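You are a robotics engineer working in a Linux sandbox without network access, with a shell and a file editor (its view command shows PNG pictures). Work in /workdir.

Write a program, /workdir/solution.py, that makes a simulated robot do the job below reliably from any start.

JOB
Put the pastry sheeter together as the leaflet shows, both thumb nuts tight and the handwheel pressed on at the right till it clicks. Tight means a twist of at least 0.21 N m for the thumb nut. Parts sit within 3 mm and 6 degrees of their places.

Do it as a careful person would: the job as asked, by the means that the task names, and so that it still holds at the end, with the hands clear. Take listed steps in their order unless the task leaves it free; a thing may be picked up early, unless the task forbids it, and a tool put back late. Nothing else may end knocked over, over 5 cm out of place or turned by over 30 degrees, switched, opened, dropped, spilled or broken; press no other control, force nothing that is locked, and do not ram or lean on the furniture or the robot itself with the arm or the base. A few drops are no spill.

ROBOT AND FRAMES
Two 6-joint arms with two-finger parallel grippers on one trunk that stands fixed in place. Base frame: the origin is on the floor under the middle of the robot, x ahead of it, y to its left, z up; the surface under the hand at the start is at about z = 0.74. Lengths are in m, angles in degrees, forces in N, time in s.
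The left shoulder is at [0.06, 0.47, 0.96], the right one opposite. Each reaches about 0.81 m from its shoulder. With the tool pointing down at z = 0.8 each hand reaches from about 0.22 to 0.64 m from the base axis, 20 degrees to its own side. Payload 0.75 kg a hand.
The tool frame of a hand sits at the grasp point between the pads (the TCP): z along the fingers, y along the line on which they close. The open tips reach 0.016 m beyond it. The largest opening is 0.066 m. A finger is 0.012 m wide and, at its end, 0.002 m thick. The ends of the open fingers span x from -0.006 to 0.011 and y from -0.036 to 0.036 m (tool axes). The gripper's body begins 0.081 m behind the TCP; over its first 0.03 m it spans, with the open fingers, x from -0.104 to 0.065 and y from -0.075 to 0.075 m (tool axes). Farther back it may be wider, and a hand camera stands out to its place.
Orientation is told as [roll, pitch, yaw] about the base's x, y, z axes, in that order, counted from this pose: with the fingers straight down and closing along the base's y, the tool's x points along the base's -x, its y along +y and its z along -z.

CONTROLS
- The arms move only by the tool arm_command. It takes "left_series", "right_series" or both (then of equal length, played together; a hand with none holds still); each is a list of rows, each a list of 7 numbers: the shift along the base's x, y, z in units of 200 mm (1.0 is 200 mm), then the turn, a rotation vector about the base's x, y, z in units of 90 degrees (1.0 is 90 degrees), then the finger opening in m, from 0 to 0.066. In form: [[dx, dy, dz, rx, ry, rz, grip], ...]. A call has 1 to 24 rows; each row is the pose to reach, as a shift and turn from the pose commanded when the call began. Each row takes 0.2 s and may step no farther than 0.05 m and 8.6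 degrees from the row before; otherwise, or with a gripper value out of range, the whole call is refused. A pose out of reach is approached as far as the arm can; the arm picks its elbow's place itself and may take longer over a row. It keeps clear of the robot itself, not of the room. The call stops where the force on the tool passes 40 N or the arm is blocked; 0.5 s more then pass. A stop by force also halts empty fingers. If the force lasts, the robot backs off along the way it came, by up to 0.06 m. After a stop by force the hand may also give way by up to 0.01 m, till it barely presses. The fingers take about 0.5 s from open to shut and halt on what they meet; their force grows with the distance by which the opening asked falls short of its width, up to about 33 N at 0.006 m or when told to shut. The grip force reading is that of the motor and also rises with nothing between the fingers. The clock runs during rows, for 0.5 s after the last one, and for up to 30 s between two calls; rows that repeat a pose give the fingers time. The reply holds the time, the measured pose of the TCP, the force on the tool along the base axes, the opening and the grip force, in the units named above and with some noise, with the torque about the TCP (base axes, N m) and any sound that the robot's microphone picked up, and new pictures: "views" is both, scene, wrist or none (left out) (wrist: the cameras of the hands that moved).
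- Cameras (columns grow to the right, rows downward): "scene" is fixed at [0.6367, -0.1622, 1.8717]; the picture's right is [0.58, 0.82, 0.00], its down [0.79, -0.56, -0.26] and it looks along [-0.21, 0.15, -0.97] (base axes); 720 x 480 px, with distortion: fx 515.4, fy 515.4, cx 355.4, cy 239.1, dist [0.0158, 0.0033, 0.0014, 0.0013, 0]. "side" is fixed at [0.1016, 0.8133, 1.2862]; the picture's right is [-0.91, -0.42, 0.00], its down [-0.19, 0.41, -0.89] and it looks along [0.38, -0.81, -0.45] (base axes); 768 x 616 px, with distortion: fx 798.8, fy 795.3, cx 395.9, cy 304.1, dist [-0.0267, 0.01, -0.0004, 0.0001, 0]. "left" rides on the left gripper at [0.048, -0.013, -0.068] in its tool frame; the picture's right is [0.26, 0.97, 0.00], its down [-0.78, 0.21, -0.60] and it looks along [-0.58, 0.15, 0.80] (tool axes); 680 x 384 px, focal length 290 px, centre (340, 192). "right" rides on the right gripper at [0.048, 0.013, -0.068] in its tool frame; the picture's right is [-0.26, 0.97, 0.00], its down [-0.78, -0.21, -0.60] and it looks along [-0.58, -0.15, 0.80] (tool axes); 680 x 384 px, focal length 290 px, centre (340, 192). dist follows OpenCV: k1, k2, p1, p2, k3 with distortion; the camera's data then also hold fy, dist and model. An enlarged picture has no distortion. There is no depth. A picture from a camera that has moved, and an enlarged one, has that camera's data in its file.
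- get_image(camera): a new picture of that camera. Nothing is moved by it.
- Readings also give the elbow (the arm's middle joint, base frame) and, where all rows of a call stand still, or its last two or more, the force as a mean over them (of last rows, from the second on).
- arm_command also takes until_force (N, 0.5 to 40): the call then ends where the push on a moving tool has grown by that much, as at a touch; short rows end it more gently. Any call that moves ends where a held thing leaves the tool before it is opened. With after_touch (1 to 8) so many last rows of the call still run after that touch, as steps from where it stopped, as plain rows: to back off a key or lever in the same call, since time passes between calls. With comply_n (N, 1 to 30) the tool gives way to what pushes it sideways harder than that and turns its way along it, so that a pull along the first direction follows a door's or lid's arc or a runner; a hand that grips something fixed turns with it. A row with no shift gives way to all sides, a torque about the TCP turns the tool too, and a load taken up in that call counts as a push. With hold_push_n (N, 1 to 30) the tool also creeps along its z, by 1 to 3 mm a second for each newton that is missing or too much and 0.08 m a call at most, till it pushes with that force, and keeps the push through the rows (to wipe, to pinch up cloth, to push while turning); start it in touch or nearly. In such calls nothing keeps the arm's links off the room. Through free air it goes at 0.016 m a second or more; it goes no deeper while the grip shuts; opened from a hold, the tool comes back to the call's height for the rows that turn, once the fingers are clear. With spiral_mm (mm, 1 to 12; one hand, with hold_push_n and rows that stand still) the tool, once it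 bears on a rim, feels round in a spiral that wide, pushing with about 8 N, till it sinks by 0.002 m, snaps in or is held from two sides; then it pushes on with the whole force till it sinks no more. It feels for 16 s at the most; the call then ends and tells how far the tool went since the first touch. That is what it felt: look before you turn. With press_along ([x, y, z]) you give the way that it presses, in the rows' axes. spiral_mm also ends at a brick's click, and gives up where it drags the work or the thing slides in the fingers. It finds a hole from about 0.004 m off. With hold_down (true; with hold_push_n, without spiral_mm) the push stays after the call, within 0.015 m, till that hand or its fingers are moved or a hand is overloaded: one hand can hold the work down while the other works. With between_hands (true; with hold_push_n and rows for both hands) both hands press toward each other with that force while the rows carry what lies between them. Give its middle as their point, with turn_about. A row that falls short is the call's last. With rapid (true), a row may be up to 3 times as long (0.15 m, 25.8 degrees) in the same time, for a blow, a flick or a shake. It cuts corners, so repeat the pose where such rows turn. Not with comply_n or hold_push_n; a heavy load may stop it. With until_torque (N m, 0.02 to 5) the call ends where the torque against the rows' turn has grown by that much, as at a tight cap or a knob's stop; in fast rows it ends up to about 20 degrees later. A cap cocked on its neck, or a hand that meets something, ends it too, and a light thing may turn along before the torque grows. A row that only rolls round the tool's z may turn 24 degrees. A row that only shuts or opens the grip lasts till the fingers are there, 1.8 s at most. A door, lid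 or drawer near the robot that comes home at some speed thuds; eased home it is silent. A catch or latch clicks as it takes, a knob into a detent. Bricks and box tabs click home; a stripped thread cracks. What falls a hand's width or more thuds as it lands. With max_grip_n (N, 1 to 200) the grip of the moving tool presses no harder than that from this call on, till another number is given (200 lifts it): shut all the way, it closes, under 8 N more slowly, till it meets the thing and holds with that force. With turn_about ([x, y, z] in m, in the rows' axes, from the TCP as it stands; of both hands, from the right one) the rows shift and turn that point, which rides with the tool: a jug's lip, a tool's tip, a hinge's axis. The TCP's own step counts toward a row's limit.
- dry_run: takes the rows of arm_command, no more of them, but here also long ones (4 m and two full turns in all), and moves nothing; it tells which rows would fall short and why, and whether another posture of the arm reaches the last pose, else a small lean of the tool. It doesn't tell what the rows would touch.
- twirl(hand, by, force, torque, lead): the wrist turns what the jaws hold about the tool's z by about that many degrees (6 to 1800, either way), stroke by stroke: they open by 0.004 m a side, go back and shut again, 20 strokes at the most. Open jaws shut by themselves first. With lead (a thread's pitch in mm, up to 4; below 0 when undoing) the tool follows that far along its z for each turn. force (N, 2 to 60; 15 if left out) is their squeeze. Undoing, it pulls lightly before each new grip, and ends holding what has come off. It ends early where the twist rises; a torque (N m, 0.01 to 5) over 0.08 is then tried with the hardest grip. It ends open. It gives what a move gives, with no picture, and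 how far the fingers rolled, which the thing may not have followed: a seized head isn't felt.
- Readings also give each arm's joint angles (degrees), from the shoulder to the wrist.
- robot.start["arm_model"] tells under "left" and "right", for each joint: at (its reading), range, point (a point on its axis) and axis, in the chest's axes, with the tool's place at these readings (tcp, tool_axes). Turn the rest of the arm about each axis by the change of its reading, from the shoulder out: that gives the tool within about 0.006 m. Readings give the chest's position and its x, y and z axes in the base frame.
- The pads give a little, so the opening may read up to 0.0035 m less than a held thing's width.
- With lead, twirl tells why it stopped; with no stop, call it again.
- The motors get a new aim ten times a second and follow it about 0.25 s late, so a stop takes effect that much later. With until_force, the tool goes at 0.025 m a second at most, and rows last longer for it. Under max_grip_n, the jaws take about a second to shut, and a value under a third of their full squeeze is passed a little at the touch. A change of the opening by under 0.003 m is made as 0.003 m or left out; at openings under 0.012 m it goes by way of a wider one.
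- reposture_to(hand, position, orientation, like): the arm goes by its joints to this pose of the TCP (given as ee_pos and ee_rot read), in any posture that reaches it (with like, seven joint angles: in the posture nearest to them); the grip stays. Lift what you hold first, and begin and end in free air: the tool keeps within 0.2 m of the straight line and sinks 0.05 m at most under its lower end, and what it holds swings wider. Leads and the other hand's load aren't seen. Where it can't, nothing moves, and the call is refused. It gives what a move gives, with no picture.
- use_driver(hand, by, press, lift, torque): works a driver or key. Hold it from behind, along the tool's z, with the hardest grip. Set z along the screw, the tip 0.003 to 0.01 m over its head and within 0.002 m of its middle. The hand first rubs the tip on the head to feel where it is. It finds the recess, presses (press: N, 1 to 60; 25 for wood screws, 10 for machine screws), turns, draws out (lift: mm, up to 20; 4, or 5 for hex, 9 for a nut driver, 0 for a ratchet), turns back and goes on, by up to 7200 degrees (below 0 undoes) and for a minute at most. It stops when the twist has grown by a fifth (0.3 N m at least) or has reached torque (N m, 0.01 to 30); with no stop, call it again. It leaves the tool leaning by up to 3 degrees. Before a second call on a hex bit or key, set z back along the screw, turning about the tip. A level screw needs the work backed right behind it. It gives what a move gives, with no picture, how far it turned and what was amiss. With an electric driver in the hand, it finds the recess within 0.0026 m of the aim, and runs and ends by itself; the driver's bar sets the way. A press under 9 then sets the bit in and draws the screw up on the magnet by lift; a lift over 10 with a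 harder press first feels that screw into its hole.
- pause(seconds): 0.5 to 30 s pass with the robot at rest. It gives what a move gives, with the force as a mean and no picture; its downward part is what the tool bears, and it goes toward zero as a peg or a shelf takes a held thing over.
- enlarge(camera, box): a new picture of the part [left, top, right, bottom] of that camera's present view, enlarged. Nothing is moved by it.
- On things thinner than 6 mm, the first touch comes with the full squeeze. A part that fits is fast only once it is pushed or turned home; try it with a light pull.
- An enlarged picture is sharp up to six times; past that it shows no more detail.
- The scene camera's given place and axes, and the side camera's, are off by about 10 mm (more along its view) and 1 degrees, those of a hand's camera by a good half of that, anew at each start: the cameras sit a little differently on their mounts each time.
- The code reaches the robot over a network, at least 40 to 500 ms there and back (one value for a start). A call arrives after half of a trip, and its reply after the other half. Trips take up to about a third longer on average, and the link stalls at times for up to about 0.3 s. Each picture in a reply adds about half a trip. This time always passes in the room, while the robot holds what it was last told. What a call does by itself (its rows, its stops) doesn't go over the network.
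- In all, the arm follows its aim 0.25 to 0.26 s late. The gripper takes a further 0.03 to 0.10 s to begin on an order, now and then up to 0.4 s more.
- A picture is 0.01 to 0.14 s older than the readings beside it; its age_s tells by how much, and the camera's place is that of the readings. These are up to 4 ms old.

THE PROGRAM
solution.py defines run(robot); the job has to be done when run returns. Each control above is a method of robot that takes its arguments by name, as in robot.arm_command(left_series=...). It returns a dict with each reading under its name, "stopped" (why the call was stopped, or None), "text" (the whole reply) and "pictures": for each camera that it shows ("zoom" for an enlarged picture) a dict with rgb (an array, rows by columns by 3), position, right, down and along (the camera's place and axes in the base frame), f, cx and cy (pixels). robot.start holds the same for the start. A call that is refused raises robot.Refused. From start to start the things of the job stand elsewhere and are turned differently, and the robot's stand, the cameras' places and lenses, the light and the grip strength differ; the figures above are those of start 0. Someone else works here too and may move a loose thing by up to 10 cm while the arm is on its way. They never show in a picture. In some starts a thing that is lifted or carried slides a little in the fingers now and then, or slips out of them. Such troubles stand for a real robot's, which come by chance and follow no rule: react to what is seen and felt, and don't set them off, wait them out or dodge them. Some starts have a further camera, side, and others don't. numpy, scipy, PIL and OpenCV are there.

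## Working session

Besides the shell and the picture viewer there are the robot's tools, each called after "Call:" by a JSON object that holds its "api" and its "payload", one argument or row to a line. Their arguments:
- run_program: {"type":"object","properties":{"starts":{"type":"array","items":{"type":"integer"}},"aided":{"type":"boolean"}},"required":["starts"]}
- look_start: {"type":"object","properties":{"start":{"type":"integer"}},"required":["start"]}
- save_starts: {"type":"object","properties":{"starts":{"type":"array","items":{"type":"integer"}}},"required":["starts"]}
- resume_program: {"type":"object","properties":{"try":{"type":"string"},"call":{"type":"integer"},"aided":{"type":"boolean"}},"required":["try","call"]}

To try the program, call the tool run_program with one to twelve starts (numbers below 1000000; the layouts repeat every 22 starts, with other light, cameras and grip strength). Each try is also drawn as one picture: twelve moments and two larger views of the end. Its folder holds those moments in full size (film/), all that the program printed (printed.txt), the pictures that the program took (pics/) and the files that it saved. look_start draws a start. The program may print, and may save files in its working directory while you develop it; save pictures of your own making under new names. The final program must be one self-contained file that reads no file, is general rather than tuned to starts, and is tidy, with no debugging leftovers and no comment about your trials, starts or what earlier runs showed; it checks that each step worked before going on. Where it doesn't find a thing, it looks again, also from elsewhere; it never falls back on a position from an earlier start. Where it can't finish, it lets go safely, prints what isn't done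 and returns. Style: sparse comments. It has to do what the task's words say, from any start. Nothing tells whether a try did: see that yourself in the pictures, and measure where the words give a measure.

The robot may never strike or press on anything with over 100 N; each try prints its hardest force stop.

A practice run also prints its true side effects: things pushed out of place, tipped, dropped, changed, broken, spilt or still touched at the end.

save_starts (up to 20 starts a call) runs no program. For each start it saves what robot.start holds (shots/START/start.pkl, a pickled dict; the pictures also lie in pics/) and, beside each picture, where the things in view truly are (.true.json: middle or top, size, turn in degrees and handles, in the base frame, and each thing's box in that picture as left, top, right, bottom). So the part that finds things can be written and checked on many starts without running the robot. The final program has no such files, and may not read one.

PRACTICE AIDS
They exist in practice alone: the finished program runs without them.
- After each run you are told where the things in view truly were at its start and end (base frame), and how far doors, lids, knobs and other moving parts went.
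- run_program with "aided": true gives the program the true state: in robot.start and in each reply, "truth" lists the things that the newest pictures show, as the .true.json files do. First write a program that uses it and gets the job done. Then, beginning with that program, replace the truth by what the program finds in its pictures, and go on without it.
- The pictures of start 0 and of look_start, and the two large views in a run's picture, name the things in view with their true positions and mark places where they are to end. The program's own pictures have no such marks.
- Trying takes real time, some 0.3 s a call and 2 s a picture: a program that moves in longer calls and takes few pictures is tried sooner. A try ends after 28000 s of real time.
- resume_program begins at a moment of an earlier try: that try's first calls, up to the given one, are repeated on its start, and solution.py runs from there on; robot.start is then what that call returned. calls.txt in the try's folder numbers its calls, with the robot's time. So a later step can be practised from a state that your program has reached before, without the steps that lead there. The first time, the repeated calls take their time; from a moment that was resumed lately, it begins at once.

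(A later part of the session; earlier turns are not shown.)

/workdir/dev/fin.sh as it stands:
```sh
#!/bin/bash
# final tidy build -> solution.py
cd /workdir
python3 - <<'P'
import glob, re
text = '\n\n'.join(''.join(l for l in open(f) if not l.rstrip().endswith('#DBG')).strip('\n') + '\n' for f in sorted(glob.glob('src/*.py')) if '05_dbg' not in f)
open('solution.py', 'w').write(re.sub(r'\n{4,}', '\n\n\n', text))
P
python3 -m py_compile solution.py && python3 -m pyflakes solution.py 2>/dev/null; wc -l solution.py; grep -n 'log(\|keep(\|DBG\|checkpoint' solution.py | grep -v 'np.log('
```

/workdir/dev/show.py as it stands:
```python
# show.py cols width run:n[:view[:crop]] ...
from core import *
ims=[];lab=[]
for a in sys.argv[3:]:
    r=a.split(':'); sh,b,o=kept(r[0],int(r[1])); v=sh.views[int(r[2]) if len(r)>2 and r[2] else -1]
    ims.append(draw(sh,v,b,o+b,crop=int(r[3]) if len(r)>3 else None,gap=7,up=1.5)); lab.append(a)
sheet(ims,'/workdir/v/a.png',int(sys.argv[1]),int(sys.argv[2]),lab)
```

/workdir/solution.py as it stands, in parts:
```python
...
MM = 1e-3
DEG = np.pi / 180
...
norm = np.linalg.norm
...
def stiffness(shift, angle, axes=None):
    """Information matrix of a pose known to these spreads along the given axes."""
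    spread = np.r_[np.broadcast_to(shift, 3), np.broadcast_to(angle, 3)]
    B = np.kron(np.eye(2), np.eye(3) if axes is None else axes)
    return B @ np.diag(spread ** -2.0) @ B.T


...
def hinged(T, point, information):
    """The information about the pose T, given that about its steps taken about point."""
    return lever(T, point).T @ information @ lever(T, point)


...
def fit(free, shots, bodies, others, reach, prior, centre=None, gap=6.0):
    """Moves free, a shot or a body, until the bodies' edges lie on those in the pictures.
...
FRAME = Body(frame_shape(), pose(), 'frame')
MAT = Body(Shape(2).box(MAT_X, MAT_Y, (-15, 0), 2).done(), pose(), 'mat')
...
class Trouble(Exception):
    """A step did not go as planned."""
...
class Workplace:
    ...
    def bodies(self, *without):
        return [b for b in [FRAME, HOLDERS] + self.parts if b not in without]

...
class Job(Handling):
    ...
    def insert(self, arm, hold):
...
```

```bash
cd /workdir; sed -n 1,24p solution.py; grep -n '#' solution.py | cut -c1-170; grep -n 'open(\|pickle\|STOP_AT\|Halt\|tell(\|UNITS\|print(' solution.py | cut -c1-150; awk 'length>130 {print FILENAME": "FNR": "$0}' solution.py
```

```text
"""Assembles the pastry sheeter.

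Every part has a small CAD model whose edges are fitted to the pictures. The world
frame sits on the mat under the middle of the sheeter: x away from the robot, y to
the left, z up. Lengths are in metres, but shapes are drawn in millimetres.
"""
import functools
import itertools

import cv2
import numpy as np
from scipy.optimize import least_squares
from scipy.spatial import ConvexHull
from scipy.spatial.transform import Rotation

MM = 1e-3
DEG = np.pi / 180
X, Y, Z = np.eye(3)
norm = np.linalg.norm


def unit(v):
    v = np.asarray(v, float)
    return v / np.maximum(norm(v, axis=-1, keepdims=True), 1e-12)
94:# ---------------------------------------------------------------- shapes
178:        # The few edges across a slender part tell as much as its long sides.
259:# ---------------------------------------------------------------- pictures and edge fitting
520:# ---------------------------------------------------------------- arm kinematics
654:# ---------------------------------------------------------------- the gripper's shape
715:# ---------------------------------------------------------------- the kit
947:    # The hand's camera has to see one end of the guard.
1029:# ---------------------------------------------------------------- free space
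1106:# ---------------------------------------------------------------- one arm
1266:        # Near its limit the shoulder lifts only slowly.
1497:# ---------------------------------------------------------------- finding things
1800:# ---------------------------------------------------------------- the workplace
1941:                # The leaflet's place is known only roughly, but it stands behind what has rolled against it.
1984:# ---------------------------------------------------------------- choosing grasps
2233:# ---------------------------------------------------------------- taking and leaving parts
2281:        # The height of a part that lies level is better known than the hand's, or than one picture tells.
2480:# ---------------------------------------------------------------- the job
2477:                print(f'While standing back: {trouble}.')
2690:        print(f'The {seat.label} holds {twist:.2f} N m.')
2712:        print('The handwheel has clicked.')
2755:        print(f'Giving up: {trouble}.')
2758:    print(f'Not done: {", ".join(undone)}.' if undone else 'The sheeter is put together.')
solution.py: 1918:             prior = hinged(shot.T, FRAME.T[:3, 3], stiffness(np.r_[spread, spread, 0.1] * MM, np.r_[0.03, 0.03, spread ** 0.6] * DEG))
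solution.py: 1924:         if located.count > 200 and located.score > max(0.5, still.score + 0.06) and norm(step[:2]) + 0.1 * abs(step[5]) > 0.8 * MM:
solution.py: 2273:         for fits, enough in ((lying, 1 if kind.small and place[2] < 0.03 else 0.6), (tumbled, 0.52 if kind.fall is None else 0.68)):
solution.py: 2636:             return np.log(seen + 1) + 2 * norm(np.cross(sights[0], seat.way)) + norm(np.cross(sights[0], sights[1:]), axis=1).min()
```

```bash
cd /workdir; python - <<'EOF'
import sys
sys.path.insert(0,'/workdir/dev'); from ed import sub
sub('80', """        located = fit(shot, [shot], [FRAME, MAT], self.bodies(), 3 * MM, stiffness(0.02, 1 * DEG))
        log(f'overview {located.score:.2f}') #DBG
""", """        fit(shot, [shot], [FRAME, MAT], self.bodies(), 3 * MM, stiffness(0.02, 1 * DEG))
        log('overview') #DBG
""")
sub('80', """            prior = hinged(shot.T, FRAME.T[:3, 3], stiffness(np.r_[spread, spread, 0.1] * MM, np.r_[0.03, 0.03, spread ** 0.6] * DEG))
""", """            sliding = stiffness(np.r_[spread, spread, 0.1] * MM, np.r_[0.03, 0.03, spread ** 0.6] * DEG)
            prior = hinged(shot.T, FRAME.T[:3, 3], sliding)
""")
sub('80', """        if located.count > 200 and located.score > max(0.5, still.score + 0.06) and norm(step[:2]) + 0.1 * abs(step[5]) > 0.8 * MM:
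""", """        clearly = located.count > 200 and located.score > max(0.5, still.score + 0.06)
        if clearly and norm(step[:2]) + 0.1 * abs(step[5]) > 0.8 * MM:
""")
sub('88', """        for fits, enough in ((lying, 1 if kind.small and place[2] < 0.03 else 0.6), (tumbled, 0.52 if kind.fall is None else 0.68)):
""", """        for fits, enough in ((lying, 1 if kind.small and place[2] < 0.03 else 0.6),
                             (tumbled, 0.52 if kind.fall is None else 0.68)):
""")
sub('90', """            return np.log(seen + 1) + 2 * norm(np.cross(sights[0], seat.way)) + norm(np.cross(sights[0], sights[1:]), axis=1).min()

        while arm:
""", """            novelty = norm(np.cross(sights[0], sights[1:]), axis=1).min()
            return np.log(seen + 1) + 2 * norm(np.cross(sights[0], seat.way)) + novelty

        if not arm:
            raise Trouble(f'neither hand can look at the {seat.label}')
        while arm:
""")
sub('90', """            except Trouble as trouble:
                log('TROUBLE', trouble) #DBG""", """            except (Trouble, self.robot.Refused, np.linalg.LinAlgError) as trouble:
                log('TROUBLE', trouble) #DBG""")
sub('90', """    except (Trouble, robot.Refused) as trouble:
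        print(f'Giving up""", """    except Exception as trouble:
        print(f'Giving up""")
EOF
dev/fin.sh; python - <<'EOF'
import ast
t=ast.parse(open('/workdir/solution.py').read())
for n in ast.walk(t):
    if isinstance(n,(ast.FunctionDef,ast.ClassDef)) and ast.get_docstring(n) and (n.lineno<1106 or 1984<n.lineno<2240): print(n.name+':',' '.join(ast.get_docstring(n).split())[:170])
EOF
```

```text
2764 solution.py
moved: T shifted by step[:3] and turned by step[3:], both in the outer frame's axes.
offset: The step that takes origin to T.
swing: The shortest turn that takes direction a to direction b.
stiffness: Information matrix of a pose known to these spreads along the given axes.
lever: Maps a step of the pose T to the same step taken about point.
hinged: The information about the pose T, given that about its steps taken about point.
Shape: A union of convex solids, with points sampled on its visible edges.
View: One picture as a pinhole image.
Shot: Pictures taken from one camera pose T, with whatever rides along with the camera.
Matches: Model points of one view and body with the image edges found beside them.
Fit: Quality of a pose: the share of edge points confirmed, their number and the pose's information.
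fit: Moves free, a shot or a body, until the bodies' edges lie on those in the pictures. reach is how far off they may be at first; prior ties the pose to centre.
scatter: Pose steps spread over what the information allows, the first of them zero.
search: Like fit, but first tries many poses that prior allows; grain is their finest detail.
fit_teeth: Refines the pose of a round part by its teeth, however they are turned about its z.
Chain: The joints of one arm as the motors read them, in the base frame.
Calibration: Maps an arm's readings to the world: a base pose, joint offsets and the camera's mount.
skin: Points spread over the surfaces of convex solids.
Kind: A kind of part. twins leave it looking the same; downs are the ways it can lie.
Seat: A place in the sheeter. A part goes in along way, meets guides at the distances gates before the end and may slide the last drop. It halts short of the end if it then has
relief: The body's heights on a millimetre grid, grown by each margin, and the grid's first cell.
Terrain: What stands on the bench, as seen from straight above.
backed_off: Tool poses drawn back from a grasp, half along the fingers and half upwards.
room: How cramped the open hand is at T and on its way there, and the opening that suits.
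blindness: How uncertain the hand's camera leaves the ends of a part that is held by this grasp.
Station: A pose of a part, and what it costs each arm to hold it there by each grasp. The costs leave out the obstacles until refine has been called. A part that is let go there s
Hold: Where a part is taken or left, how wide the fingers open there, and how early they let go.
Move: The first leg of a route, along which a part is taken and left at holds in turn.
set_down_poses: Poses in which the part can be left in its holder or on free stretches of the mat, where both arms get near.
plan: The next move that brings the part towards its seat, by way of the mat if need be, or None. Without a seat the part is only put aside, drop above the mat. With a holder i
make_room: A loose part that bars a route cheaper than limit, and the move that puts it aside.
pressing_pose: The arm and its tool pose that set the shut fingertips on the middle of the wheel most stiffly.
widest_stroke: The arm and its tool poses that turn a seated nut farthest clockwise, leaning least.
edge: A straight edge between faces with these normals.
lathe: A convex turned solid; profile lists (height, radius), rings its sharp corners.
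_creased: False for seams, where solids meet flush, and for buried edges.
distance: Signed distance of points from the shape, a little short near its corners.
hides: Which points the shape, grown by margin, covers as seen from eye.
outline: Edge points as they appear from eye: place, direction, and a point to test for cover.
closeness: For eight directions, how near each pixel of pyramid level k is to such an edge.
agreement: Mean closeness to image edges over the last axis of points with these directions.
edges_near: The strongest edges across each point: offsets in pixels and weights from 0 to 1.
visible: Points on the body's edges that this view shows, about gap pixels apart.
residuals: World points, offsets to the found edges, and pixels per metre of point motion.
forward: The tool's pose, and a point on and the direction of each joint's axis.
carry: Where points of the tool's frame are in each of many postures.
solve: Joint angles near q that reach T, or None.
postures: Elbow-up joint angles for many poses at once, with the elbow's bend; 0 is out of reach.
slack: How far the nearest joint is from its limit.
joints: The readings near q at which the tool truly is at T, or None.
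doubt: Covariance of the camera's predicted pose.
lean_on: Adds the poses, tipped up over an edge of its foot, from which it falls on its feet.
attitudes: Rests with every side down, some 20 degrees apart.
likeness: The twin of pose A that is turned least from B, and that angle.
headings: The rest turned about the vertical in count steps, without those that look the same.
pinch: Adds grasps whose fingertips reach depth past one of the places. From short of it they feel for the ground.
nearest: The seated pose that is turned least from T.
distance: How far a part in pose T still has to go.
awkwardness: The cost of letting the part go in poses that lean away from the seat's.
rocked: Leaning poses from which a part falls into place.
gaps: For each margin, how far the points are above the obstacles.
clearance: The number of margins by which the points are clear.
first_hit: Where the line from eye to place first meets the obstacles.
topple: The pose in which a part comes to rest when it is let down from T.
```

```bash
cd /workdir; cp solution.py dev/final_040.py
```

```text
(no output)
```

Call:
{"api": "run_program", "payload": {
  "starts": [1100,1101,1102,1108,1111,1112,1113,1116,1117,1118,1119,1120]
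}}

```text
start 1100: the program ran to its end; ended at 1548 s after 796 calls; force stops 0; side effects: none; picture: runs/040_start1100/film.png
truly, at the start (base frame, m): flour pan middle [0.354, -0.331, 0.763], turned -101.0 degrees; lower bearing middle [0.406, 0.236, 0.768], turned -177.0 degrees; lower bearing middle [0.351, 0.205, 0.768], turned -1.0 degrees; gap block middle [0.431, 0.154, 0.775], turned 113.0 degrees; gap block middle [0.521, 0.404, 0.775], turned -32.0 degrees; top block middle [0.497, 0.126, 0.768], turned -110.0 degrees; top block middle [0.426, 0.355, 0.768], turned 93.0 degrees; steel roller middle [0.563, 0.251, 0.777], turned -11.0 degrees; wooden roller middle [0.643, 0.244, 0.777], turned -11.0 degrees; dough table middle [0.439, -0.317, 0.766], turned -101.0 degrees; dough table middle [0.488, -0.439, 0.766], turned -102.0 degrees; finger guard middle [0.331, 0.011, 0.777], turned -101.0 degrees; bridge plate middle [0.482, 0.276, 0.777], turned -101.0 degrees; thumb nut middle [0.282, -0.285, 0.764], turned -101.0 degrees; thumb nut middle [0.354, -0.45, 0.749], turned 172.0 degrees; handwheel middle [0.314, -0.188, 0.793], turned -11.0 degrees
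truly, at the end (base frame, m): flour pan middle [0.499, -0.023, 0.778], turned 79.0 degrees; lower bearing middle [0.515, 0.06, 0.808], turned -101.0 degrees; lower bearing middle [0.481, -0.107, 0.808], turned 79.0 degrees; gap block middle [0.482, -0.107, 0.842], turned -101.0 degrees; gap block middle [0.515, 0.06, 0.842], turned 79.0 degrees; top block middle [0.481, -0.106, 0.876], turned -102.0 degrees; top block middle [0.515, 0.06, 0.876], turned -101.0 degrees; steel roller middle [0.497, -0.032, 0.815], turned -11.0 degrees; wooden roller middle [0.498, -0.023, 0.856], turned -11.0 degrees; dough table middle [0.559, -0.035, 0.832], turned -101.0 degrees; dough table middle [0.437, -0.011, 0.832], turned 79.0 degrees; finger guard middle [0.463, -0.017, 0.871], turned -101.0 degrees; bridge plate middle [0.498, -0.023, 0.904], turned -102.0 degrees; thumb nut middle [0.494, 0.064, 0.905], turned 140.0 degrees; thumb nut middle [0.502, -0.111, 0.905], turned -87.0 degrees; handwheel middle [0.467, -0.249, 0.767], turned -121.0 degrees
The left thumb nut holds 0.45 N m.
The right thumb nut holds 0.54 N m.
Giving up: no grasp takes the handwheel to its place.
Not done: handwheel.

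start 1101: the program ran to its end; ended at 1903 s after 935 calls; force stops 0; side effects: none; picture: runs/040_start1101/film.png
truly, at the start (base frame, m): flour pan middle [0.474, -0.285, 0.763], turned -90.0 degrees; lower bearing middle [0.397, 0.502, 0.75], turned -87.0 degrees; lower bearing middle [0.347, 0.318, 0.768], turned 44.0 degrees; gap block middle [0.348, 0.424, 0.775], turned 173.0 degrees; gap block middle [0.45, 0.521, 0.757], turned 28.0 degrees; top block middle [0.556, 0.472, 0.768], turned 5.0 degrees; top block middle [0.479, -0.109, 0.768], turned 115.0 degrees; steel roller middle [0.565, 0.326, 0.777], turned 0.0 degrees; wooden roller middle [0.645, 0.334, 0.777], turned 0.0 degrees; dough table middle [0.554, -0.255, 0.766], turned -90.0 degrees; dough table middle [0.629, -0.333, 0.766], turned 88.0 degrees; finger guard middle [0.385, 0.045, 0.777], turned -90.0 degrees; bridge plate middle [0.481, 0.335, 0.777], turned -90.0 degrees; thumb nut middle [0.393, -0.214, 0.764], turned -145.0 degrees; thumb nut middle [0.372, -0.45, 0.749], turned 147.0 degrees; handwheel middle [0.407, -0.154, 0.793], turned 0.0 degrees
truly, at the end (base frame, m): flour pan middle [0.556, 0.044, 0.778], turned -90.0 degrees; lower bearing middle [0.555, -0.04, 0.808], turned -90.0 degrees; lower bearing middle [0.555, 0.13, 0.808], turned -90.0 degrees; gap block middle [0.555, -0.041, 0.842], turned 90.0 degrees; gap block middle [0.555, 0.13, 0.842], turned -90.0 degrees; top block middle [0.555, 0.129, 0.876], turned -90.0 degrees; top block middle [0.555, -0.04, 0.876], turned 90.0 degrees; steel roller middle [0.555, 0.038, 0.815], turned 0.0 degrees; wooden roller middle [0.556, 0.044, 0.856], turned 0.0 degrees; dough table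 middle [0.617, 0.044, 0.832], turned -90.0 degrees; dough table middle [0.493, 0.044, 0.832], turned 90.0 degrees; finger guard middle [0.519, 0.044, 0.871], turned -90.0 degrees; bridge plate middle [0.555, 0.044, 0.904], turned -90.0 degrees; thumb nut middle [0.534, 0.13, 0.905], turned 130.0 degrees; thumb nut middle [0.576, -0.04, 0.905], turned -33.0 degrees; handwheel middle [0.555, -0.078, 0.815], turned 0.0 degrees
The left thumb nut holds 0.48 N m.
The right thumb nut holds 0.38 N m.
The handwheel has clicked.
The sheeter is put together.

start 1102: the program ran to its end; ended at 1590 s after 749 calls; force stops 0; side effects: none; picture: runs/040_start1102/film.png
truly, at the start (base frame, m): flour pan middle [0.439, -0.445, 0.763], turned 84.0 degrees; lower bearing middle [0.396, 0.395, 0.768], turned -2.0 degrees; lower bearing middle [0.49, 0.422, 0.753], turned -12.0 degrees; gap block middle [0.36, 0.244, 0.775], turned 97.0 degrees; gap block middle [0.326, 0.173, 0.775], turned 170.0 degrees; top block middle [0.333, 0.307, 0.768], turned -14.0 degrees; top block middle [0.348, 0.098, 0.768], turned 53.0 degrees; steel roller middle [0.543, 0.252, 0.777], turned -2.0 degrees; wooden roller middle [0.623, 0.257, 0.777], turned -2.0 degrees; dough table middle [0.52, -0.37, 0.766], turned 89.0 degrees; dough table middle [0.637, -0.41, 0.76], turned -88.0 degrees; finger guard middle [0.352, -0.021, 0.777], turned -92.0 degrees; bridge plate middle [0.459, 0.264, 0.777], turned -92.0 degrees; thumb nut middle [0.304, -0.328, 0.764], turned -116.0 degrees; thumb nut middle [0.301, -0.467, 0.749], turned 131.0 degrees; handwheel middle [0.365, -0.221, 0.793], turned -2.0 degrees
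truly, at the end (base frame, m): flour pan middle [0.522, -0.028, 0.778], turned -92.0 degrees; lower bearing middle [0.519, -0.114, 0.808], turned 87.0 degrees; lower bearing middle [0.526, 0.057, 0.808], turned 88.0 degrees; gap block middle [0.526, 0.057, 0.842], turned -92.0 degrees; gap block middle [0.519, -0.114, 0.842], turned 88.0 degrees; top block middle [0.525, 0.057, 0.876], turned -92.0 degrees; top block middle [0.519, -0.113, 0.876], turned -92.0 degrees; steel roller middle [0.522, -0.036, 0.815], turned -2.0 degrees; wooden roller middle [0.523, -0.027, 0.856], turned 178.0 degrees; dough table middle [0.584, -0.031, 0.832], turned -92.0 degrees; dough table middle [0.459, -0.026, 0.832], turned -92.0 degrees; finger guard middle [0.485, -0.028, 0.871], turned -92.0 degrees; bridge plate middle [0.523, -0.029, 0.904], turned -92.0 degrees; thumb nut middle [0.505, 0.057, 0.905], turned 137.0 degrees; thumb nut middle [0.539, -0.114, 0.905], turned -127.0 degrees; handwheel middle [0.517, -0.151, 0.815], turned -2.0 degrees
The left thumb nut holds 0.43 N m.
The right thumb nut holds 0.45 N m.
The handwheel has clicked.
The sheeter is put together.

start 1108: the program ran to its end; ended at 1095 s after 596 calls; force stops 0; side effects: none; picture: runs/040_start1108/film.png
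truly, at the start (base frame, m): flour pan middle [0.441, -0.336, 0.763], turned -92.0 degrees; lower bearing middle [0.54, 0.443, 0.75], turned 42.0 degrees; lower bearing middle [0.361, 0.174, 0.768], turned -24.0 degrees; gap block middle [0.379, 0.395, 0.775], turned -66.0 degrees; gap block middle [0.356, 0.283, 0.775], turned -155.0 degrees; top block middle [0.47, 0.132, 0.768], turned -157.0 degrees; top block middle [0.325, 0.086, 0.768], turned 143.0 degrees; steel roller middle [0.548, 0.273, 0.777], turned -2.0 degrees; wooden roller middle [0.628, 0.279, 0.777], turned -2.0 degrees; dough table middle [0.522, -0.308, 0.766], turned -92.0 degrees; dough table middle [0.64, -0.371, 0.766], turned -117.0 degrees; finger guard middle [0.36, -0.004, 0.777], turned -92.0 degrees; bridge plate middle [0.463, 0.284, 0.777], turned -92.0 degrees; thumb nut middle [0.362, -0.304, 0.764], turned -92.0 degrees; thumb nut middle [0.358, -0.429, 0.764], turned 31.0 degrees; handwheel middle [0.377, -0.203, 0.793], turned -2.0 degrees
truly, at the end (base frame, m): flour pan middle [0.53, -0.008, 0.778], turned 89.0 degrees; lower bearing middle [0.528, -0.094, 0.808], turned 88.0 degrees; lower bearing middle [0.533, 0.077, 0.808], turned -91.0 degrees; gap block middle [0.533, 0.077, 0.842], turned 88.0 degrees; gap block middle [0.528, -0.094, 0.842], turned 88.0 degrees; top block middle [0.532, 0.077, 0.876], turned -92.0 degrees; top block middle [0.528, -0.093, 0.876], turned 89.0 degrees; steel roller middle [0.53, -0.018, 0.815], turned -2.0 degrees; wooden roller middle [0.531, -0.009, 0.856], turned -2.0 degrees; dough table middle [0.594, -0.011, 0.838], turned -93.0 degrees; dough table middle [0.64, -0.371, 0.766], turned -117.0 degrees; finger guard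 middle [0.36, -0.004, 0.777], turned -92.0 degrees; bridge plate middle [0.463, 0.284, 0.777], turned -92.0 degrees; thumb nut middle [0.362, -0.304, 0.764], turned -92.0 degrees; thumb nut middle [0.358, -0.429, 0.764], turned 31.0 degrees; handwheel middle [0.377, -0.203, 0.793], turned -2.0 degrees
Giving up: no grasp takes the dough table to its place.
Not done: back dough table, front dough table, finger guard, bridge plate, left thumb nut, right thumb nut, handwheel.

start 1111: the program ran to its end; ended at 1529 s after 828 calls; force stops 0; side effects: none; picture: runs/040_start1111/film.png
truly, at the start (base frame, m): flour pan middle [0.418, -0.348, 0.763], turned -92.0 degrees; lower bearing middle [0.349, 0.362, 0.768], turned 171.0 degrees; lower bearing middle [0.416, 0.407, 0.768], turned -138.0 degrees; gap block middle [0.307, 0.118, 0.775], turned 167.0 degrees; gap block middle [0.327, 0.411, 0.775], turned -90.0 degrees; top block middle [0.406, 0.137, 0.768], turned 159.0 degrees; top block middle [0.454, 0.131, 0.768], turned 31.0 degrees; steel roller middle [0.528, 0.26, 0.777], turned -2.0 degrees; wooden roller middle [0.608, 0.266, 0.777], turned -2.0 degrees; dough table middle [0.499, -0.321, 0.766], turned -92.0 degrees; dough table middle [0.59, -0.411, 0.766], turned -108.0 degrees; finger guard middle [0.339, -0.015, 0.777], turned -92.0 degrees; bridge plate middle [0.444, 0.271, 0.777], turned -92.0 degrees; thumb nut middle [0.309, -0.322, 0.764], turned -59.0 degrees; thumb nut middle [0.388, -0.462, 0.749], turned 80.0 degrees; handwheel middle [0.355, -0.214, 0.793], turned -2.0 degrees
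truly, at the end (base frame, m): flour pan middle [0.509, -0.021, 0.778], turned -92.0 degrees; lower bearing middle [0.506, -0.106, 0.808], turned 88.0 degrees; lower bearing middle [0.512, 0.064, 0.808], turned 88.0 degrees; gap block middle [0.506, -0.106, 0.842], turned 88.0 degrees; gap block middle [0.512, 0.064, 0.842], turned 88.0 degrees; top block middle [0.512, 0.064, 0.876], turned -92.0 degrees; top block middle [0.507, -0.106, 0.876], turned 88.0 degrees; steel roller middle [0.509, -0.028, 0.815], turned -2.0 degrees; wooden roller middle [0.51, -0.022, 0.856], turned -2.0 degrees; dough table middle [0.571, -0.023, 0.832], turned 89.0 degrees; dough table middle [0.448, -0.019, 0.832], turned -92.0 degrees; finger guard middle [0.474, -0.021, 0.871], turned -92.0 degrees; bridge plate middle [0.51, -0.021, 0.904], turned -92.0 degrees; thumb nut middle [0.491, 0.065, 0.905], turned 164.0 degrees; thumb nut middle [0.528, -0.107, 0.905], turned -13.0 degrees; handwheel middle [0.505, -0.143, 0.815], turned -2.0 degrees
The left thumb nut holds 0.40 N m.
The right thumb nut holds 0.46 N m.
The handwheel has clicked.
The sheeter is put together.

start 1112: the program ran to its end; ended at 1393 s after 749 calls; force stops 0; side effects: none; picture: runs/040_start1112/film.png
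truly, at the start (base frame, m): flour pan middle [0.435, -0.481, 0.763], turned -81.0 degrees; lower bearing middle [0.315, 0.26, 0.768], turned 67.0 degrees; lower bearing middle [0.244, 0.23, 0.768], turned -118.0 degrees; gap block middle [0.272, 0.156, 0.775], turned 128.0 degrees; gap block middle [0.265, 0.067, 0.775], turned -81.0 degrees; top block middle [0.25, 0.012, 0.768], turned 168.0 degrees; top block middle [0.25, -0.064, 0.768], turned -128.0 degrees; steel roller middle [0.425, 0.137, 0.777], turned 9.0 degrees; wooden roller middle [0.503, 0.158, 0.777], turned 9.0 degrees; dough table middle [0.51, -0.439, 0.766], turned -81.0 degrees; dough table middle [0.666, -0.464, 0.76], turned -102.0 degrees; finger guard middle [0.294, -0.17, 0.777], turned -81.0 degrees; bridge plate middle [0.341, 0.132, 0.777], turned -81.0 degrees; thumb nut middle [0.362, -0.486, 0.764], turned -93.0 degrees; thumb nut middle [0.354, -0.565, 0.764], turned -51.0 degrees; handwheel middle [0.347, -0.362, 0.793], turned 9.0 degrees
truly, at the end (base frame, m): flour pan middle [0.462, -0.142, 0.778], turned -81.0 degrees; lower bearing middle [0.475, -0.227, 0.808], turned -81.0 degrees; lower bearing middle [0.447, -0.058, 0.808], turned 99.0 degrees; gap block middle [0.447, -0.058, 0.842], turned 100.0 degrees; gap block middle [0.475, -0.227, 0.842], turned -81.0 degrees; top block middle [0.448, -0.058, 0.876], turned -81.0 degrees; top block middle [0.475, -0.226, 0.876], turned -81.0 degrees; steel roller middle [0.462, -0.149, 0.815], turned 10.0 degrees; wooden roller middle [0.461, -0.143, 0.856], turned 9.0 degrees; dough table middle [0.523, -0.132, 0.832], turned 99.0 degrees; dough table middle [0.401, -0.152, 0.832], turned -81.0 degrees; finger guard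 middle [0.426, -0.148, 0.871], turned -81.0 degrees; bridge plate middle [0.461, -0.142, 0.904], turned -81.0 degrees; thumb nut middle [0.427, -0.062, 0.905], turned 147.0 degrees; thumb nut middle [0.496, -0.223, 0.905], turned -111.0 degrees; handwheel middle [0.482, -0.263, 0.815], turned 10.0 degrees
The left thumb nut holds 0.50 N m.
The right thumb nut holds 0.46 N m.
The handwheel has clicked.
The sheeter is put together.

start 1113: the program ran to its end; ended at 1533 s after 721 calls; force stops 0; side effects: none; picture: runs/040_start1113/film.png
truly, at the start (base frame, m): flour pan middle [0.382, -0.3, 0.763], turned -89.0 degrees; lower bearing middle [0.367, 0.451, 0.768], turned 129.0 degrees; lower bearing middle [0.269, 0.4, 0.768], turned 123.0 degrees; gap block middle [0.388, 0.196, 0.775], turned -84.0 degrees; gap block middle [0.296, 0.267, 0.775], turned -89.0 degrees; top block middle [0.272, 0.229, 0.768], turned -74.0 degrees; top block middle [0.279, 0.177, 0.768], turned 101.0 degrees; steel roller middle [0.465, 0.313, 0.777], turned 1.0 degrees; wooden roller middle [0.545, 0.322, 0.777], turned 1.0 degrees; dough table middle [0.462, -0.269, 0.766], turned -89.0 degrees; dough table middle [0.552, -0.268, 0.766], turned -89.0 degrees; finger guard middle [0.289, 0.029, 0.777], turned -89.0 degrees; bridge plate middle [0.38, 0.32, 0.777], turned -89.0 degrees; thumb nut middle [0.263, -0.304, 0.764], turned -12.0 degrees; thumb nut middle [0.28, -0.418, 0.749], turned -13.0 degrees; handwheel middle [0.313, -0.169, 0.793], turned 1.0 degrees
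truly, at the end (base frame, m): flour pan middle [0.458, 0.031, 0.778], turned 91.0 degrees; lower bearing middle [0.46, -0.054, 0.808], turned 91.0 degrees; lower bearing middle [0.458, 0.117, 0.808], turned -89.0 degrees; gap block middle [0.46, -0.054, 0.842], turned -89.0 degrees; gap block middle [0.458, 0.117, 0.842], turned 91.0 degrees; top block middle [0.458, 0.117, 0.876], turned 91.0 degrees; top block middle [0.46, -0.054, 0.876], turned -89.0 degrees; steel roller middle [0.459, 0.024, 0.815], turned 1.0 degrees; wooden roller middle [0.46, 0.031, 0.856], turned 1.0 degrees; dough table middle [0.521, 0.032, 0.832], turned 91.0 degrees; dough table middle [0.397, 0.03, 0.832], turned -89.0 degrees; finger guard middle [0.423, 0.031, 0.871], turned -89.0 degrees; bridge plate middle [0.459, 0.031, 0.904], turned 91.0 degrees; thumb nut middle [0.437, 0.116, 0.905], turned -127.0 degrees; thumb nut middle [0.481, -0.053, 0.905], turned -135.0 degrees; handwheel middle [0.461, -0.091, 0.815], turned 1.0 degrees
The left thumb nut holds 0.53 N m.
The right thumb nut holds 0.43 N m.
The handwheel has clicked.
The sheeter is put together.

start 1116: the program ran to its end; ended at 1477 s after 778 calls; force stops 0; side effects: none; picture: runs/040_start1116/film.png
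truly, at the start (base frame, m): flour pan middle [0.398, -0.284, 0.763], turned -81.0 degrees; lower bearing middle [0.262, 0.452, 0.768], turned -40.0 degrees; lower bearing middle [0.208, 0.454, 0.768], turned -160.0 degrees; gap block middle [0.304, 0.19, 0.775], turned 152.0 degrees; gap block middle [0.218, 0.08, 0.775], turned -86.0 degrees; top block middle [0.243, 0.338, 0.768], turned 146.0 degrees; top block middle [0.368, 0.182, 0.768], turned -12.0 degrees; steel roller middle [0.394, 0.334, 0.777], turned 9.0 degrees; wooden roller middle [0.471, 0.355, 0.777], turned 9.0 degrees; dough table middle [0.473, -0.242, 0.766], turned -81.0 degrees; dough table middle [0.573, -0.265, 0.766], turned -70.0 degrees; finger guard middle [0.259, 0.029, 0.777], turned -81.0 degrees; bridge plate middle [0.309, 0.33, 0.777], turned -81.0 degrees; thumb nut middle [0.319, -0.233, 0.764], turned 20.0 degrees; thumb nut middle [0.322, -0.322, 0.764], turned -78.0 degrees; handwheel middle [0.311, -0.164, 0.793], turned 9.0 degrees
truly, at the end (base frame, m): flour pan middle [0.427, 0.054, 0.778], turned -81.0 degrees; lower bearing middle [0.414, 0.139, 0.808], turned -81.0 degrees; gap block middle [0.414, 0.139, 0.842], turned 99.0 degrees; gap block middle [0.439, -0.029, 0.842], turned -82.0 degrees; top block middle [0.414, 0.139, 0.876], turned -81.0 degrees; top block middle [0.44, -0.029, 0.876], turned 99.0 degrees; steel roller middle [0.428, 0.048, 0.815], turned 9.0 degrees; wooden roller middle [0.427, 0.054, 0.856], turned 9.0 degrees; dough table middle [0.489, 0.064, 0.832], turned -81.0 degrees; dough table middle [0.366, 0.046, 0.832], turned -81.0 degrees; finger guard middle [0.392, 0.049, 0.871], turned 99.0 degrees; bridge plate middle [0.426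, 0.055, 0.904], turned 99.0 degrees; thumb nut middle [0.393, 0.136, 0.905], turned -61.0 degrees; thumb nut middle [0.461, -0.026, 0.905], turned 153.0 degrees; handwheel middle [0.446, -0.066, 0.815], turned 9.0 degrees
The left thumb nut holds 0.44 N m.
The right thumb nut holds 0.46 N m.
The handwheel has clicked.
The sheeter is put together.

start 1117: the program ran to its end; ended at 1596 s after 803 calls; force stops 0; side effects: none; picture: runs/040_start1117/film.png
truly, at the start (base frame, m): flour pan middle [0.347, -0.325, 0.763], turned 96.0 degrees; lower bearing middle [0.357, 0.459, 0.75], turned 40.0 degrees; lower bearing middle [0.464, 0.129, 0.768], turned 103.0 degrees; gap block middle [0.356, 0.249, 0.775], turned -141.0 degrees; gap block middle [0.287, 0.031, 0.775], turned 25.0 degrees; top block middle [0.312, 0.175, 0.768], turned -41.0 degrees; top block middle [0.336, -0.104, 0.768], turned -74.0 degrees; steel roller middle [0.538, 0.245, 0.777], turned -9.0 degrees; wooden roller middle [0.619, 0.241, 0.777], turned -9.0 degrees; dough table middle [0.436, -0.327, 0.766], turned -99.0 degrees; dough table middle [0.525, -0.342, 0.766], turned -99.0 degrees; finger guard middle [0.316, -0.004, 0.777], turned -99.0 degrees; bridge plate middle [0.456, 0.267, 0.777], turned -99.0 degrees; thumb nut middle [0.249, -0.311, 0.764], turned 84.0 degrees; thumb nut middle [0.286, -0.45, 0.755], turned -26.0 degrees; handwheel middle [0.306, -0.203, 0.793], turned -9.0 degrees
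truly, at the end (base frame, m): flour pan middle [0.484, -0.031, 0.778], turned -99.0 degrees; lower bearing middle [0.498, 0.053, 0.808], turned -99.0 degrees; lower bearing middle [0.47, -0.115, 0.808], turned -99.0 degrees; gap block middle [0.498, 0.053, 0.842], turned 81.0 degrees; gap block middle [0.47, -0.115, 0.842], turned 81.0 degrees; top block middle [0.498, 0.053, 0.876], turned 81.0 degrees; top block middle [0.47, -0.115, 0.876], turned 81.0 degrees; steel roller middle [0.483, -0.038, 0.815], turned -9.0 degrees; wooden roller middle [0.483, -0.032, 0.856], turned -9.0 degrees; dough table middle [0.423, -0.021, 0.832], turned 81.0 degrees; dough table middle [0.545, -0.041, 0.832], turned 81.0 degrees; finger guard middle [0.448, -0.026, 0.871], turned -99.0 degrees; bridge plate middle [0.484, -0.031, 0.904], turned -99.0 degrees; thumb nut middle [0.477, 0.056, 0.905], turned -69.0 degrees; thumb nut middle [0.491, -0.119, 0.905], turned 86.0 degrees; handwheel middle [0.464, -0.152, 0.815], turned -9.0 degrees
The left thumb nut holds 0.49 N m.
The right thumb nut holds 0.50 N m.
The handwheel has clicked.
The sheeter is put together.

start 1118: the program ran to its end; ended at 1534 s after 787 calls; force stops 0; side effects: none; picture: runs/040_start1118/film.png
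truly, at the start (base frame, m): flour pan middle [0.409, -0.338, 0.763], turned -100.0 degrees; lower bearing middle [0.404, 0.229, 0.768], turned 145.0 degrees; lower bearing middle [0.389, 0.166, 0.768], turned -109.0 degrees; gap block middle [0.355, 0.079, 0.775], turned 127.0 degrees; gap block middle [0.415, 0.477, 0.75], turned -77.0 degrees; top block middle [0.411, -0.14, 0.768], turned -43.0 degrees; top block middle [0.485, 0.134, 0.768], turned 127.0 degrees; steel roller middle [0.607, 0.248, 0.777], turned -10.0 degrees; wooden roller middle [0.687, 0.242, 0.777], turned -10.0 degrees; dough table middle [0.493, -0.322, 0.766], turned -100.0 degrees; dough table middle [0.58, -0.399, 0.766], turned 84.0 degrees; finger guard middle [0.38, 0.003, 0.777], turned -100.0 degrees; bridge plate middle [0.525, 0.271, 0.777], turned -100.0 degrees; thumb nut middle [0.33, -0.321, 0.764], turned 59.0 degrees; thumb nut middle [0.428, -0.457, 0.752], turned 138.0 degrees; handwheel middle [0.366, -0.196, 0.793], turned -10.0 degrees
truly, at the end (base frame, m): flour pan middle [0.547, -0.028, 0.778], turned 79.0 degrees; lower bearing middle [0.563, 0.057, 0.808], turned -101.0 degrees; lower bearing middle [0.532, -0.111, 0.808], turned 79.0 degrees; gap block middle [0.531, -0.111, 0.842], turned 79.0 degrees; gap block middle [0.562, 0.057, 0.842], turned -101.0 degrees; top block middle [0.531, -0.111, 0.876], turned -100.0 degrees; top block middle [0.562, 0.057, 0.876], turned 80.0 degrees; steel roller middle [0.546, -0.034, 0.815], turned -11.0 degrees; wooden roller middle [0.547, -0.027, 0.856], turned -11.0 degrees; dough table middle [0.608, -0.039, 0.832], turned 80.0 degrees; dough table middle [0.487, -0.016, 0.832], turned 80.0 degrees; finger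 guard middle [0.511, -0.02, 0.871], turned -100.0 degrees; bridge plate middle [0.547, -0.027, 0.904], turned 79.0 degrees; thumb nut middle [0.542, 0.06, 0.905], turned -32.0 degrees; thumb nut middle [0.552, -0.115, 0.905], turned -106.0 degrees; handwheel middle [0.525, -0.148, 0.815], turned -11.0 degrees
The left thumb nut holds 0.44 N m.
The right thumb nut holds 0.58 N m.
The handwheel has clicked.
The sheeter is put together.

start 1119: the program ran to its end; ended at 2281 s after 1008 calls; force stops 0; side effects: none; picture: runs/040_start1119/film.png
truly, at the start (base frame, m): flour pan middle [0.444, -0.429, 0.763], turned -71.0 degrees; lower bearing middle [0.355, 0.208, 0.768], turned 170.0 degrees; lower bearing middle [0.426, 0.331, 0.768], turned -25.0 degrees; gap block middle [0.5, 0.067, 0.775], turned 124.0 degrees; gap block middle [0.367, 0.056, 0.775], turned -126.0 degrees; top block middle [0.405, 0.106, 0.768], turned -160.0 degrees; top block middle [0.432, 0.04, 0.768], turned -121.0 degrees; steel roller middle [0.565, 0.201, 0.777], turned -2.0 degrees; wooden roller middle [0.646, 0.207, 0.777], turned -2.0 degrees; dough table middle [0.539, -0.38, 0.766], turned -92.0 degrees; dough table middle [0.629, -0.383, 0.766], turned -92.0 degrees; finger guard middle [0.378, -0.075, 0.777], turned -92.0 degrees; bridge plate middle [0.481, 0.212, 0.777], turned -92.0 degrees; thumb nut middle [0.346, -0.336, 0.764], turned -49.0 degrees; thumb nut middle [0.361, -0.479, 0.764], turned 153.0 degrees; handwheel middle [0.394, -0.274, 0.793], turned -2.0 degrees
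truly, at the end (base frame, m): flour pan middle [0.548, -0.079, 0.778], turned 88.0 degrees; lower bearing middle [0.545, -0.165, 0.808], turned -92.0 degrees; lower bearing middle [0.551, 0.005, 0.808], turned -92.0 degrees; gap block middle [0.545, -0.165, 0.842], turned -92.0 degrees; gap block middle [0.551, 0.005, 0.842], turned -92.0 degrees; top block middle [0.551, 0.005, 0.876], turned 88.0 degrees; top block middle [0.545, -0.165, 0.876], turned -92.0 degrees; steel roller middle [0.547, -0.087, 0.815], turned -2.0 degrees; wooden roller middle [0.548, -0.081, 0.856], turned 178.0 degrees; dough table middle [0.486, -0.078, 0.832], turned 88.0 degrees; dough table middle [0.61, -0.082, 0.832], turned -92.0 degrees; finger guard middle [0.511, -0.078, 0.871], turned -92.0 degrees; bridge plate middle [0.548, -0.079, 0.904], turned -92.0 degrees; thumb nut middle [0.53, 0.005, 0.905], turned -160.0 degrees; thumb nut middle [0.566, -0.166, 0.905], turned 49.0 degrees; handwheel middle [0.544, -0.202, 0.815], turned -2.0 degrees
The left thumb nut holds 0.49 N m.
The right thumb nut holds 0.45 N m.
The handwheel has clicked.
The sheeter is put together.

start 1120: the program ran to its end; ended at 1915 s after 932 calls; force stops 0; side effects: none; picture: runs/040_start1120/film.png
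truly, at the start (base frame, m): flour pan middle [0.341, -0.461, 0.763], turned -104.0 degrees; lower bearing middle [0.408, 0.298, 0.768], turned 139.0 degrees; lower bearing middle [0.491, 0.279, 0.768], turned -121.0 degrees; gap block middle [0.383, -0.01, 0.775], turned 167.0 degrees; gap block middle [0.379, 0.111, 0.775], turned 168.0 degrees; top block middle [0.442, 0.022, 0.768], turned -98.0 degrees; top block middle [0.49, -0.009, 0.768], turned -128.0 degrees; steel roller middle [0.58, 0.109, 0.777], turned -14.0 degrees; wooden roller middle [0.66, 0.097, 0.777], turned -14.0 degrees; dough table middle [0.426, -0.452, 0.766], turned -104.0 degrees; dough table middle [0.558, -0.525, 0.765], turned -59.0 degrees; finger guard middle [0.336, -0.119, 0.777], turned -104.0 degrees; bridge plate middle [0.501, 0.138, 0.777], turned -104.0 degrees; thumb nut middle [0.215, -0.453, 0.764], turned -55.0 degrees; thumb nut middle [0.256, -0.502, 0.764], turned -27.0 degrees; handwheel middle [0.308, -0.317, 0.793], turned -14.0 degrees
truly, at the end (base frame, m): flour pan middle [0.5, -0.161, 0.778], turned 75.0 degrees; lower bearing middle [0.48, -0.244, 0.808], turned 75.0 degrees; lower bearing middle [0.523, -0.079, 0.808], turned 75.0 degrees; gap block middle [0.48, -0.244, 0.842], turned 75.0 degrees; gap block middle [0.523, -0.079, 0.842], turned 75.0 degrees; top block middle [0.522, -0.079, 0.876], turned -105.0 degrees; top block middle [0.48, -0.243, 0.876], turned 75.0 degrees; steel roller middle [0.499, -0.168, 0.815], turned 165.0 degrees; wooden roller middle [0.501, -0.161, 0.856], turned -15.0 degrees; dough table middle [0.562, -0.177, 0.832], turned 76.0 degrees; dough table middle [0.442, -0.145, 0.832], turned -105.0 degrees;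 finger guard middle [0.466, -0.152, 0.871], turned -105.0 degrees; bridge plate middle [0.502, -0.161, 0.904], turned -104.0 degrees; thumb nut middle [0.502, -0.074, 0.905], turned 95.0 degrees; thumb nut middle [0.5, -0.249, 0.905], turned 170.0 degrees; handwheel middle [0.47, -0.279, 0.815], turned -15.0 degrees
The left thumb nut holds 0.44 N m.
The right thumb nut holds 0.41 N m.
The handwheel has clicked.
The sheeter is put together.
```

```bash
cd /workdir; grep -n "c49[0-9] \|c50[01] " runs/039_start162/log.txt | cut -c1-210; sed -n 494,501p runs/039_start162/calls.txt | cut -c1-260; cd dev; python show.py 2 640 039_start162:171 039_start162:172 039_start162:174 039_start162:176
```

```text
358:[1662 c490 k170]   adrift [-0.13  0.74 -2.26  0.18  1.16 -0.38]
359:[1662 c490 k170]   above [ 0.22  2.31 22.91  0.25 -0.26  0.18]
360:[1665 c491 k170]   adrift [ 0.22  0.54 -1.29  0.03  0.84 -0.53]
361:[1665 c491 k170]   above [ 0.27 -0.4  18.78 -0.2  -0.02  0.19]
362:[1669 c492 k170]   peck  [-0.46  0.77  7.43  0.08 -0.04  0.17]
363:[1675 c495 k170]  feel 0.81 n 794 slip 1 [-0.2   0.03  0.25 -0.16  0.   -0.15] sway [-0.61 -0.24 -0.82  0.06  0.06 -0.09] sd [0.09 0.12 0.81 0.23 0.29 0.09]
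364:[1686 c496 k172]   down  0 [ 0.71  0.37 -0.35 -0.14  0.1   0.12]
365:[1710 c501 k172]   sight right wrong 0.5 score 0.62 n 167 [-2.23 -0.64 -0.25 -0.03 -0.7  -0.28]
366:[1710 c501 k173]  inspect back dough table 0.79 n 754 [ 0.87  0.93  5.27  3.74  2.12 -1.28] sd [0.05 0.08 0.15 0.09 0.17 0.04]
494 897.7 s enlarge
495 898.0 s enlarge
496 899.8 s arm_command
497 900.9 s arm_command
498 902.2 s arm_command
499 904.2 s arm_command
500 904.4 s get_image
501 904.6 s enlarge
```

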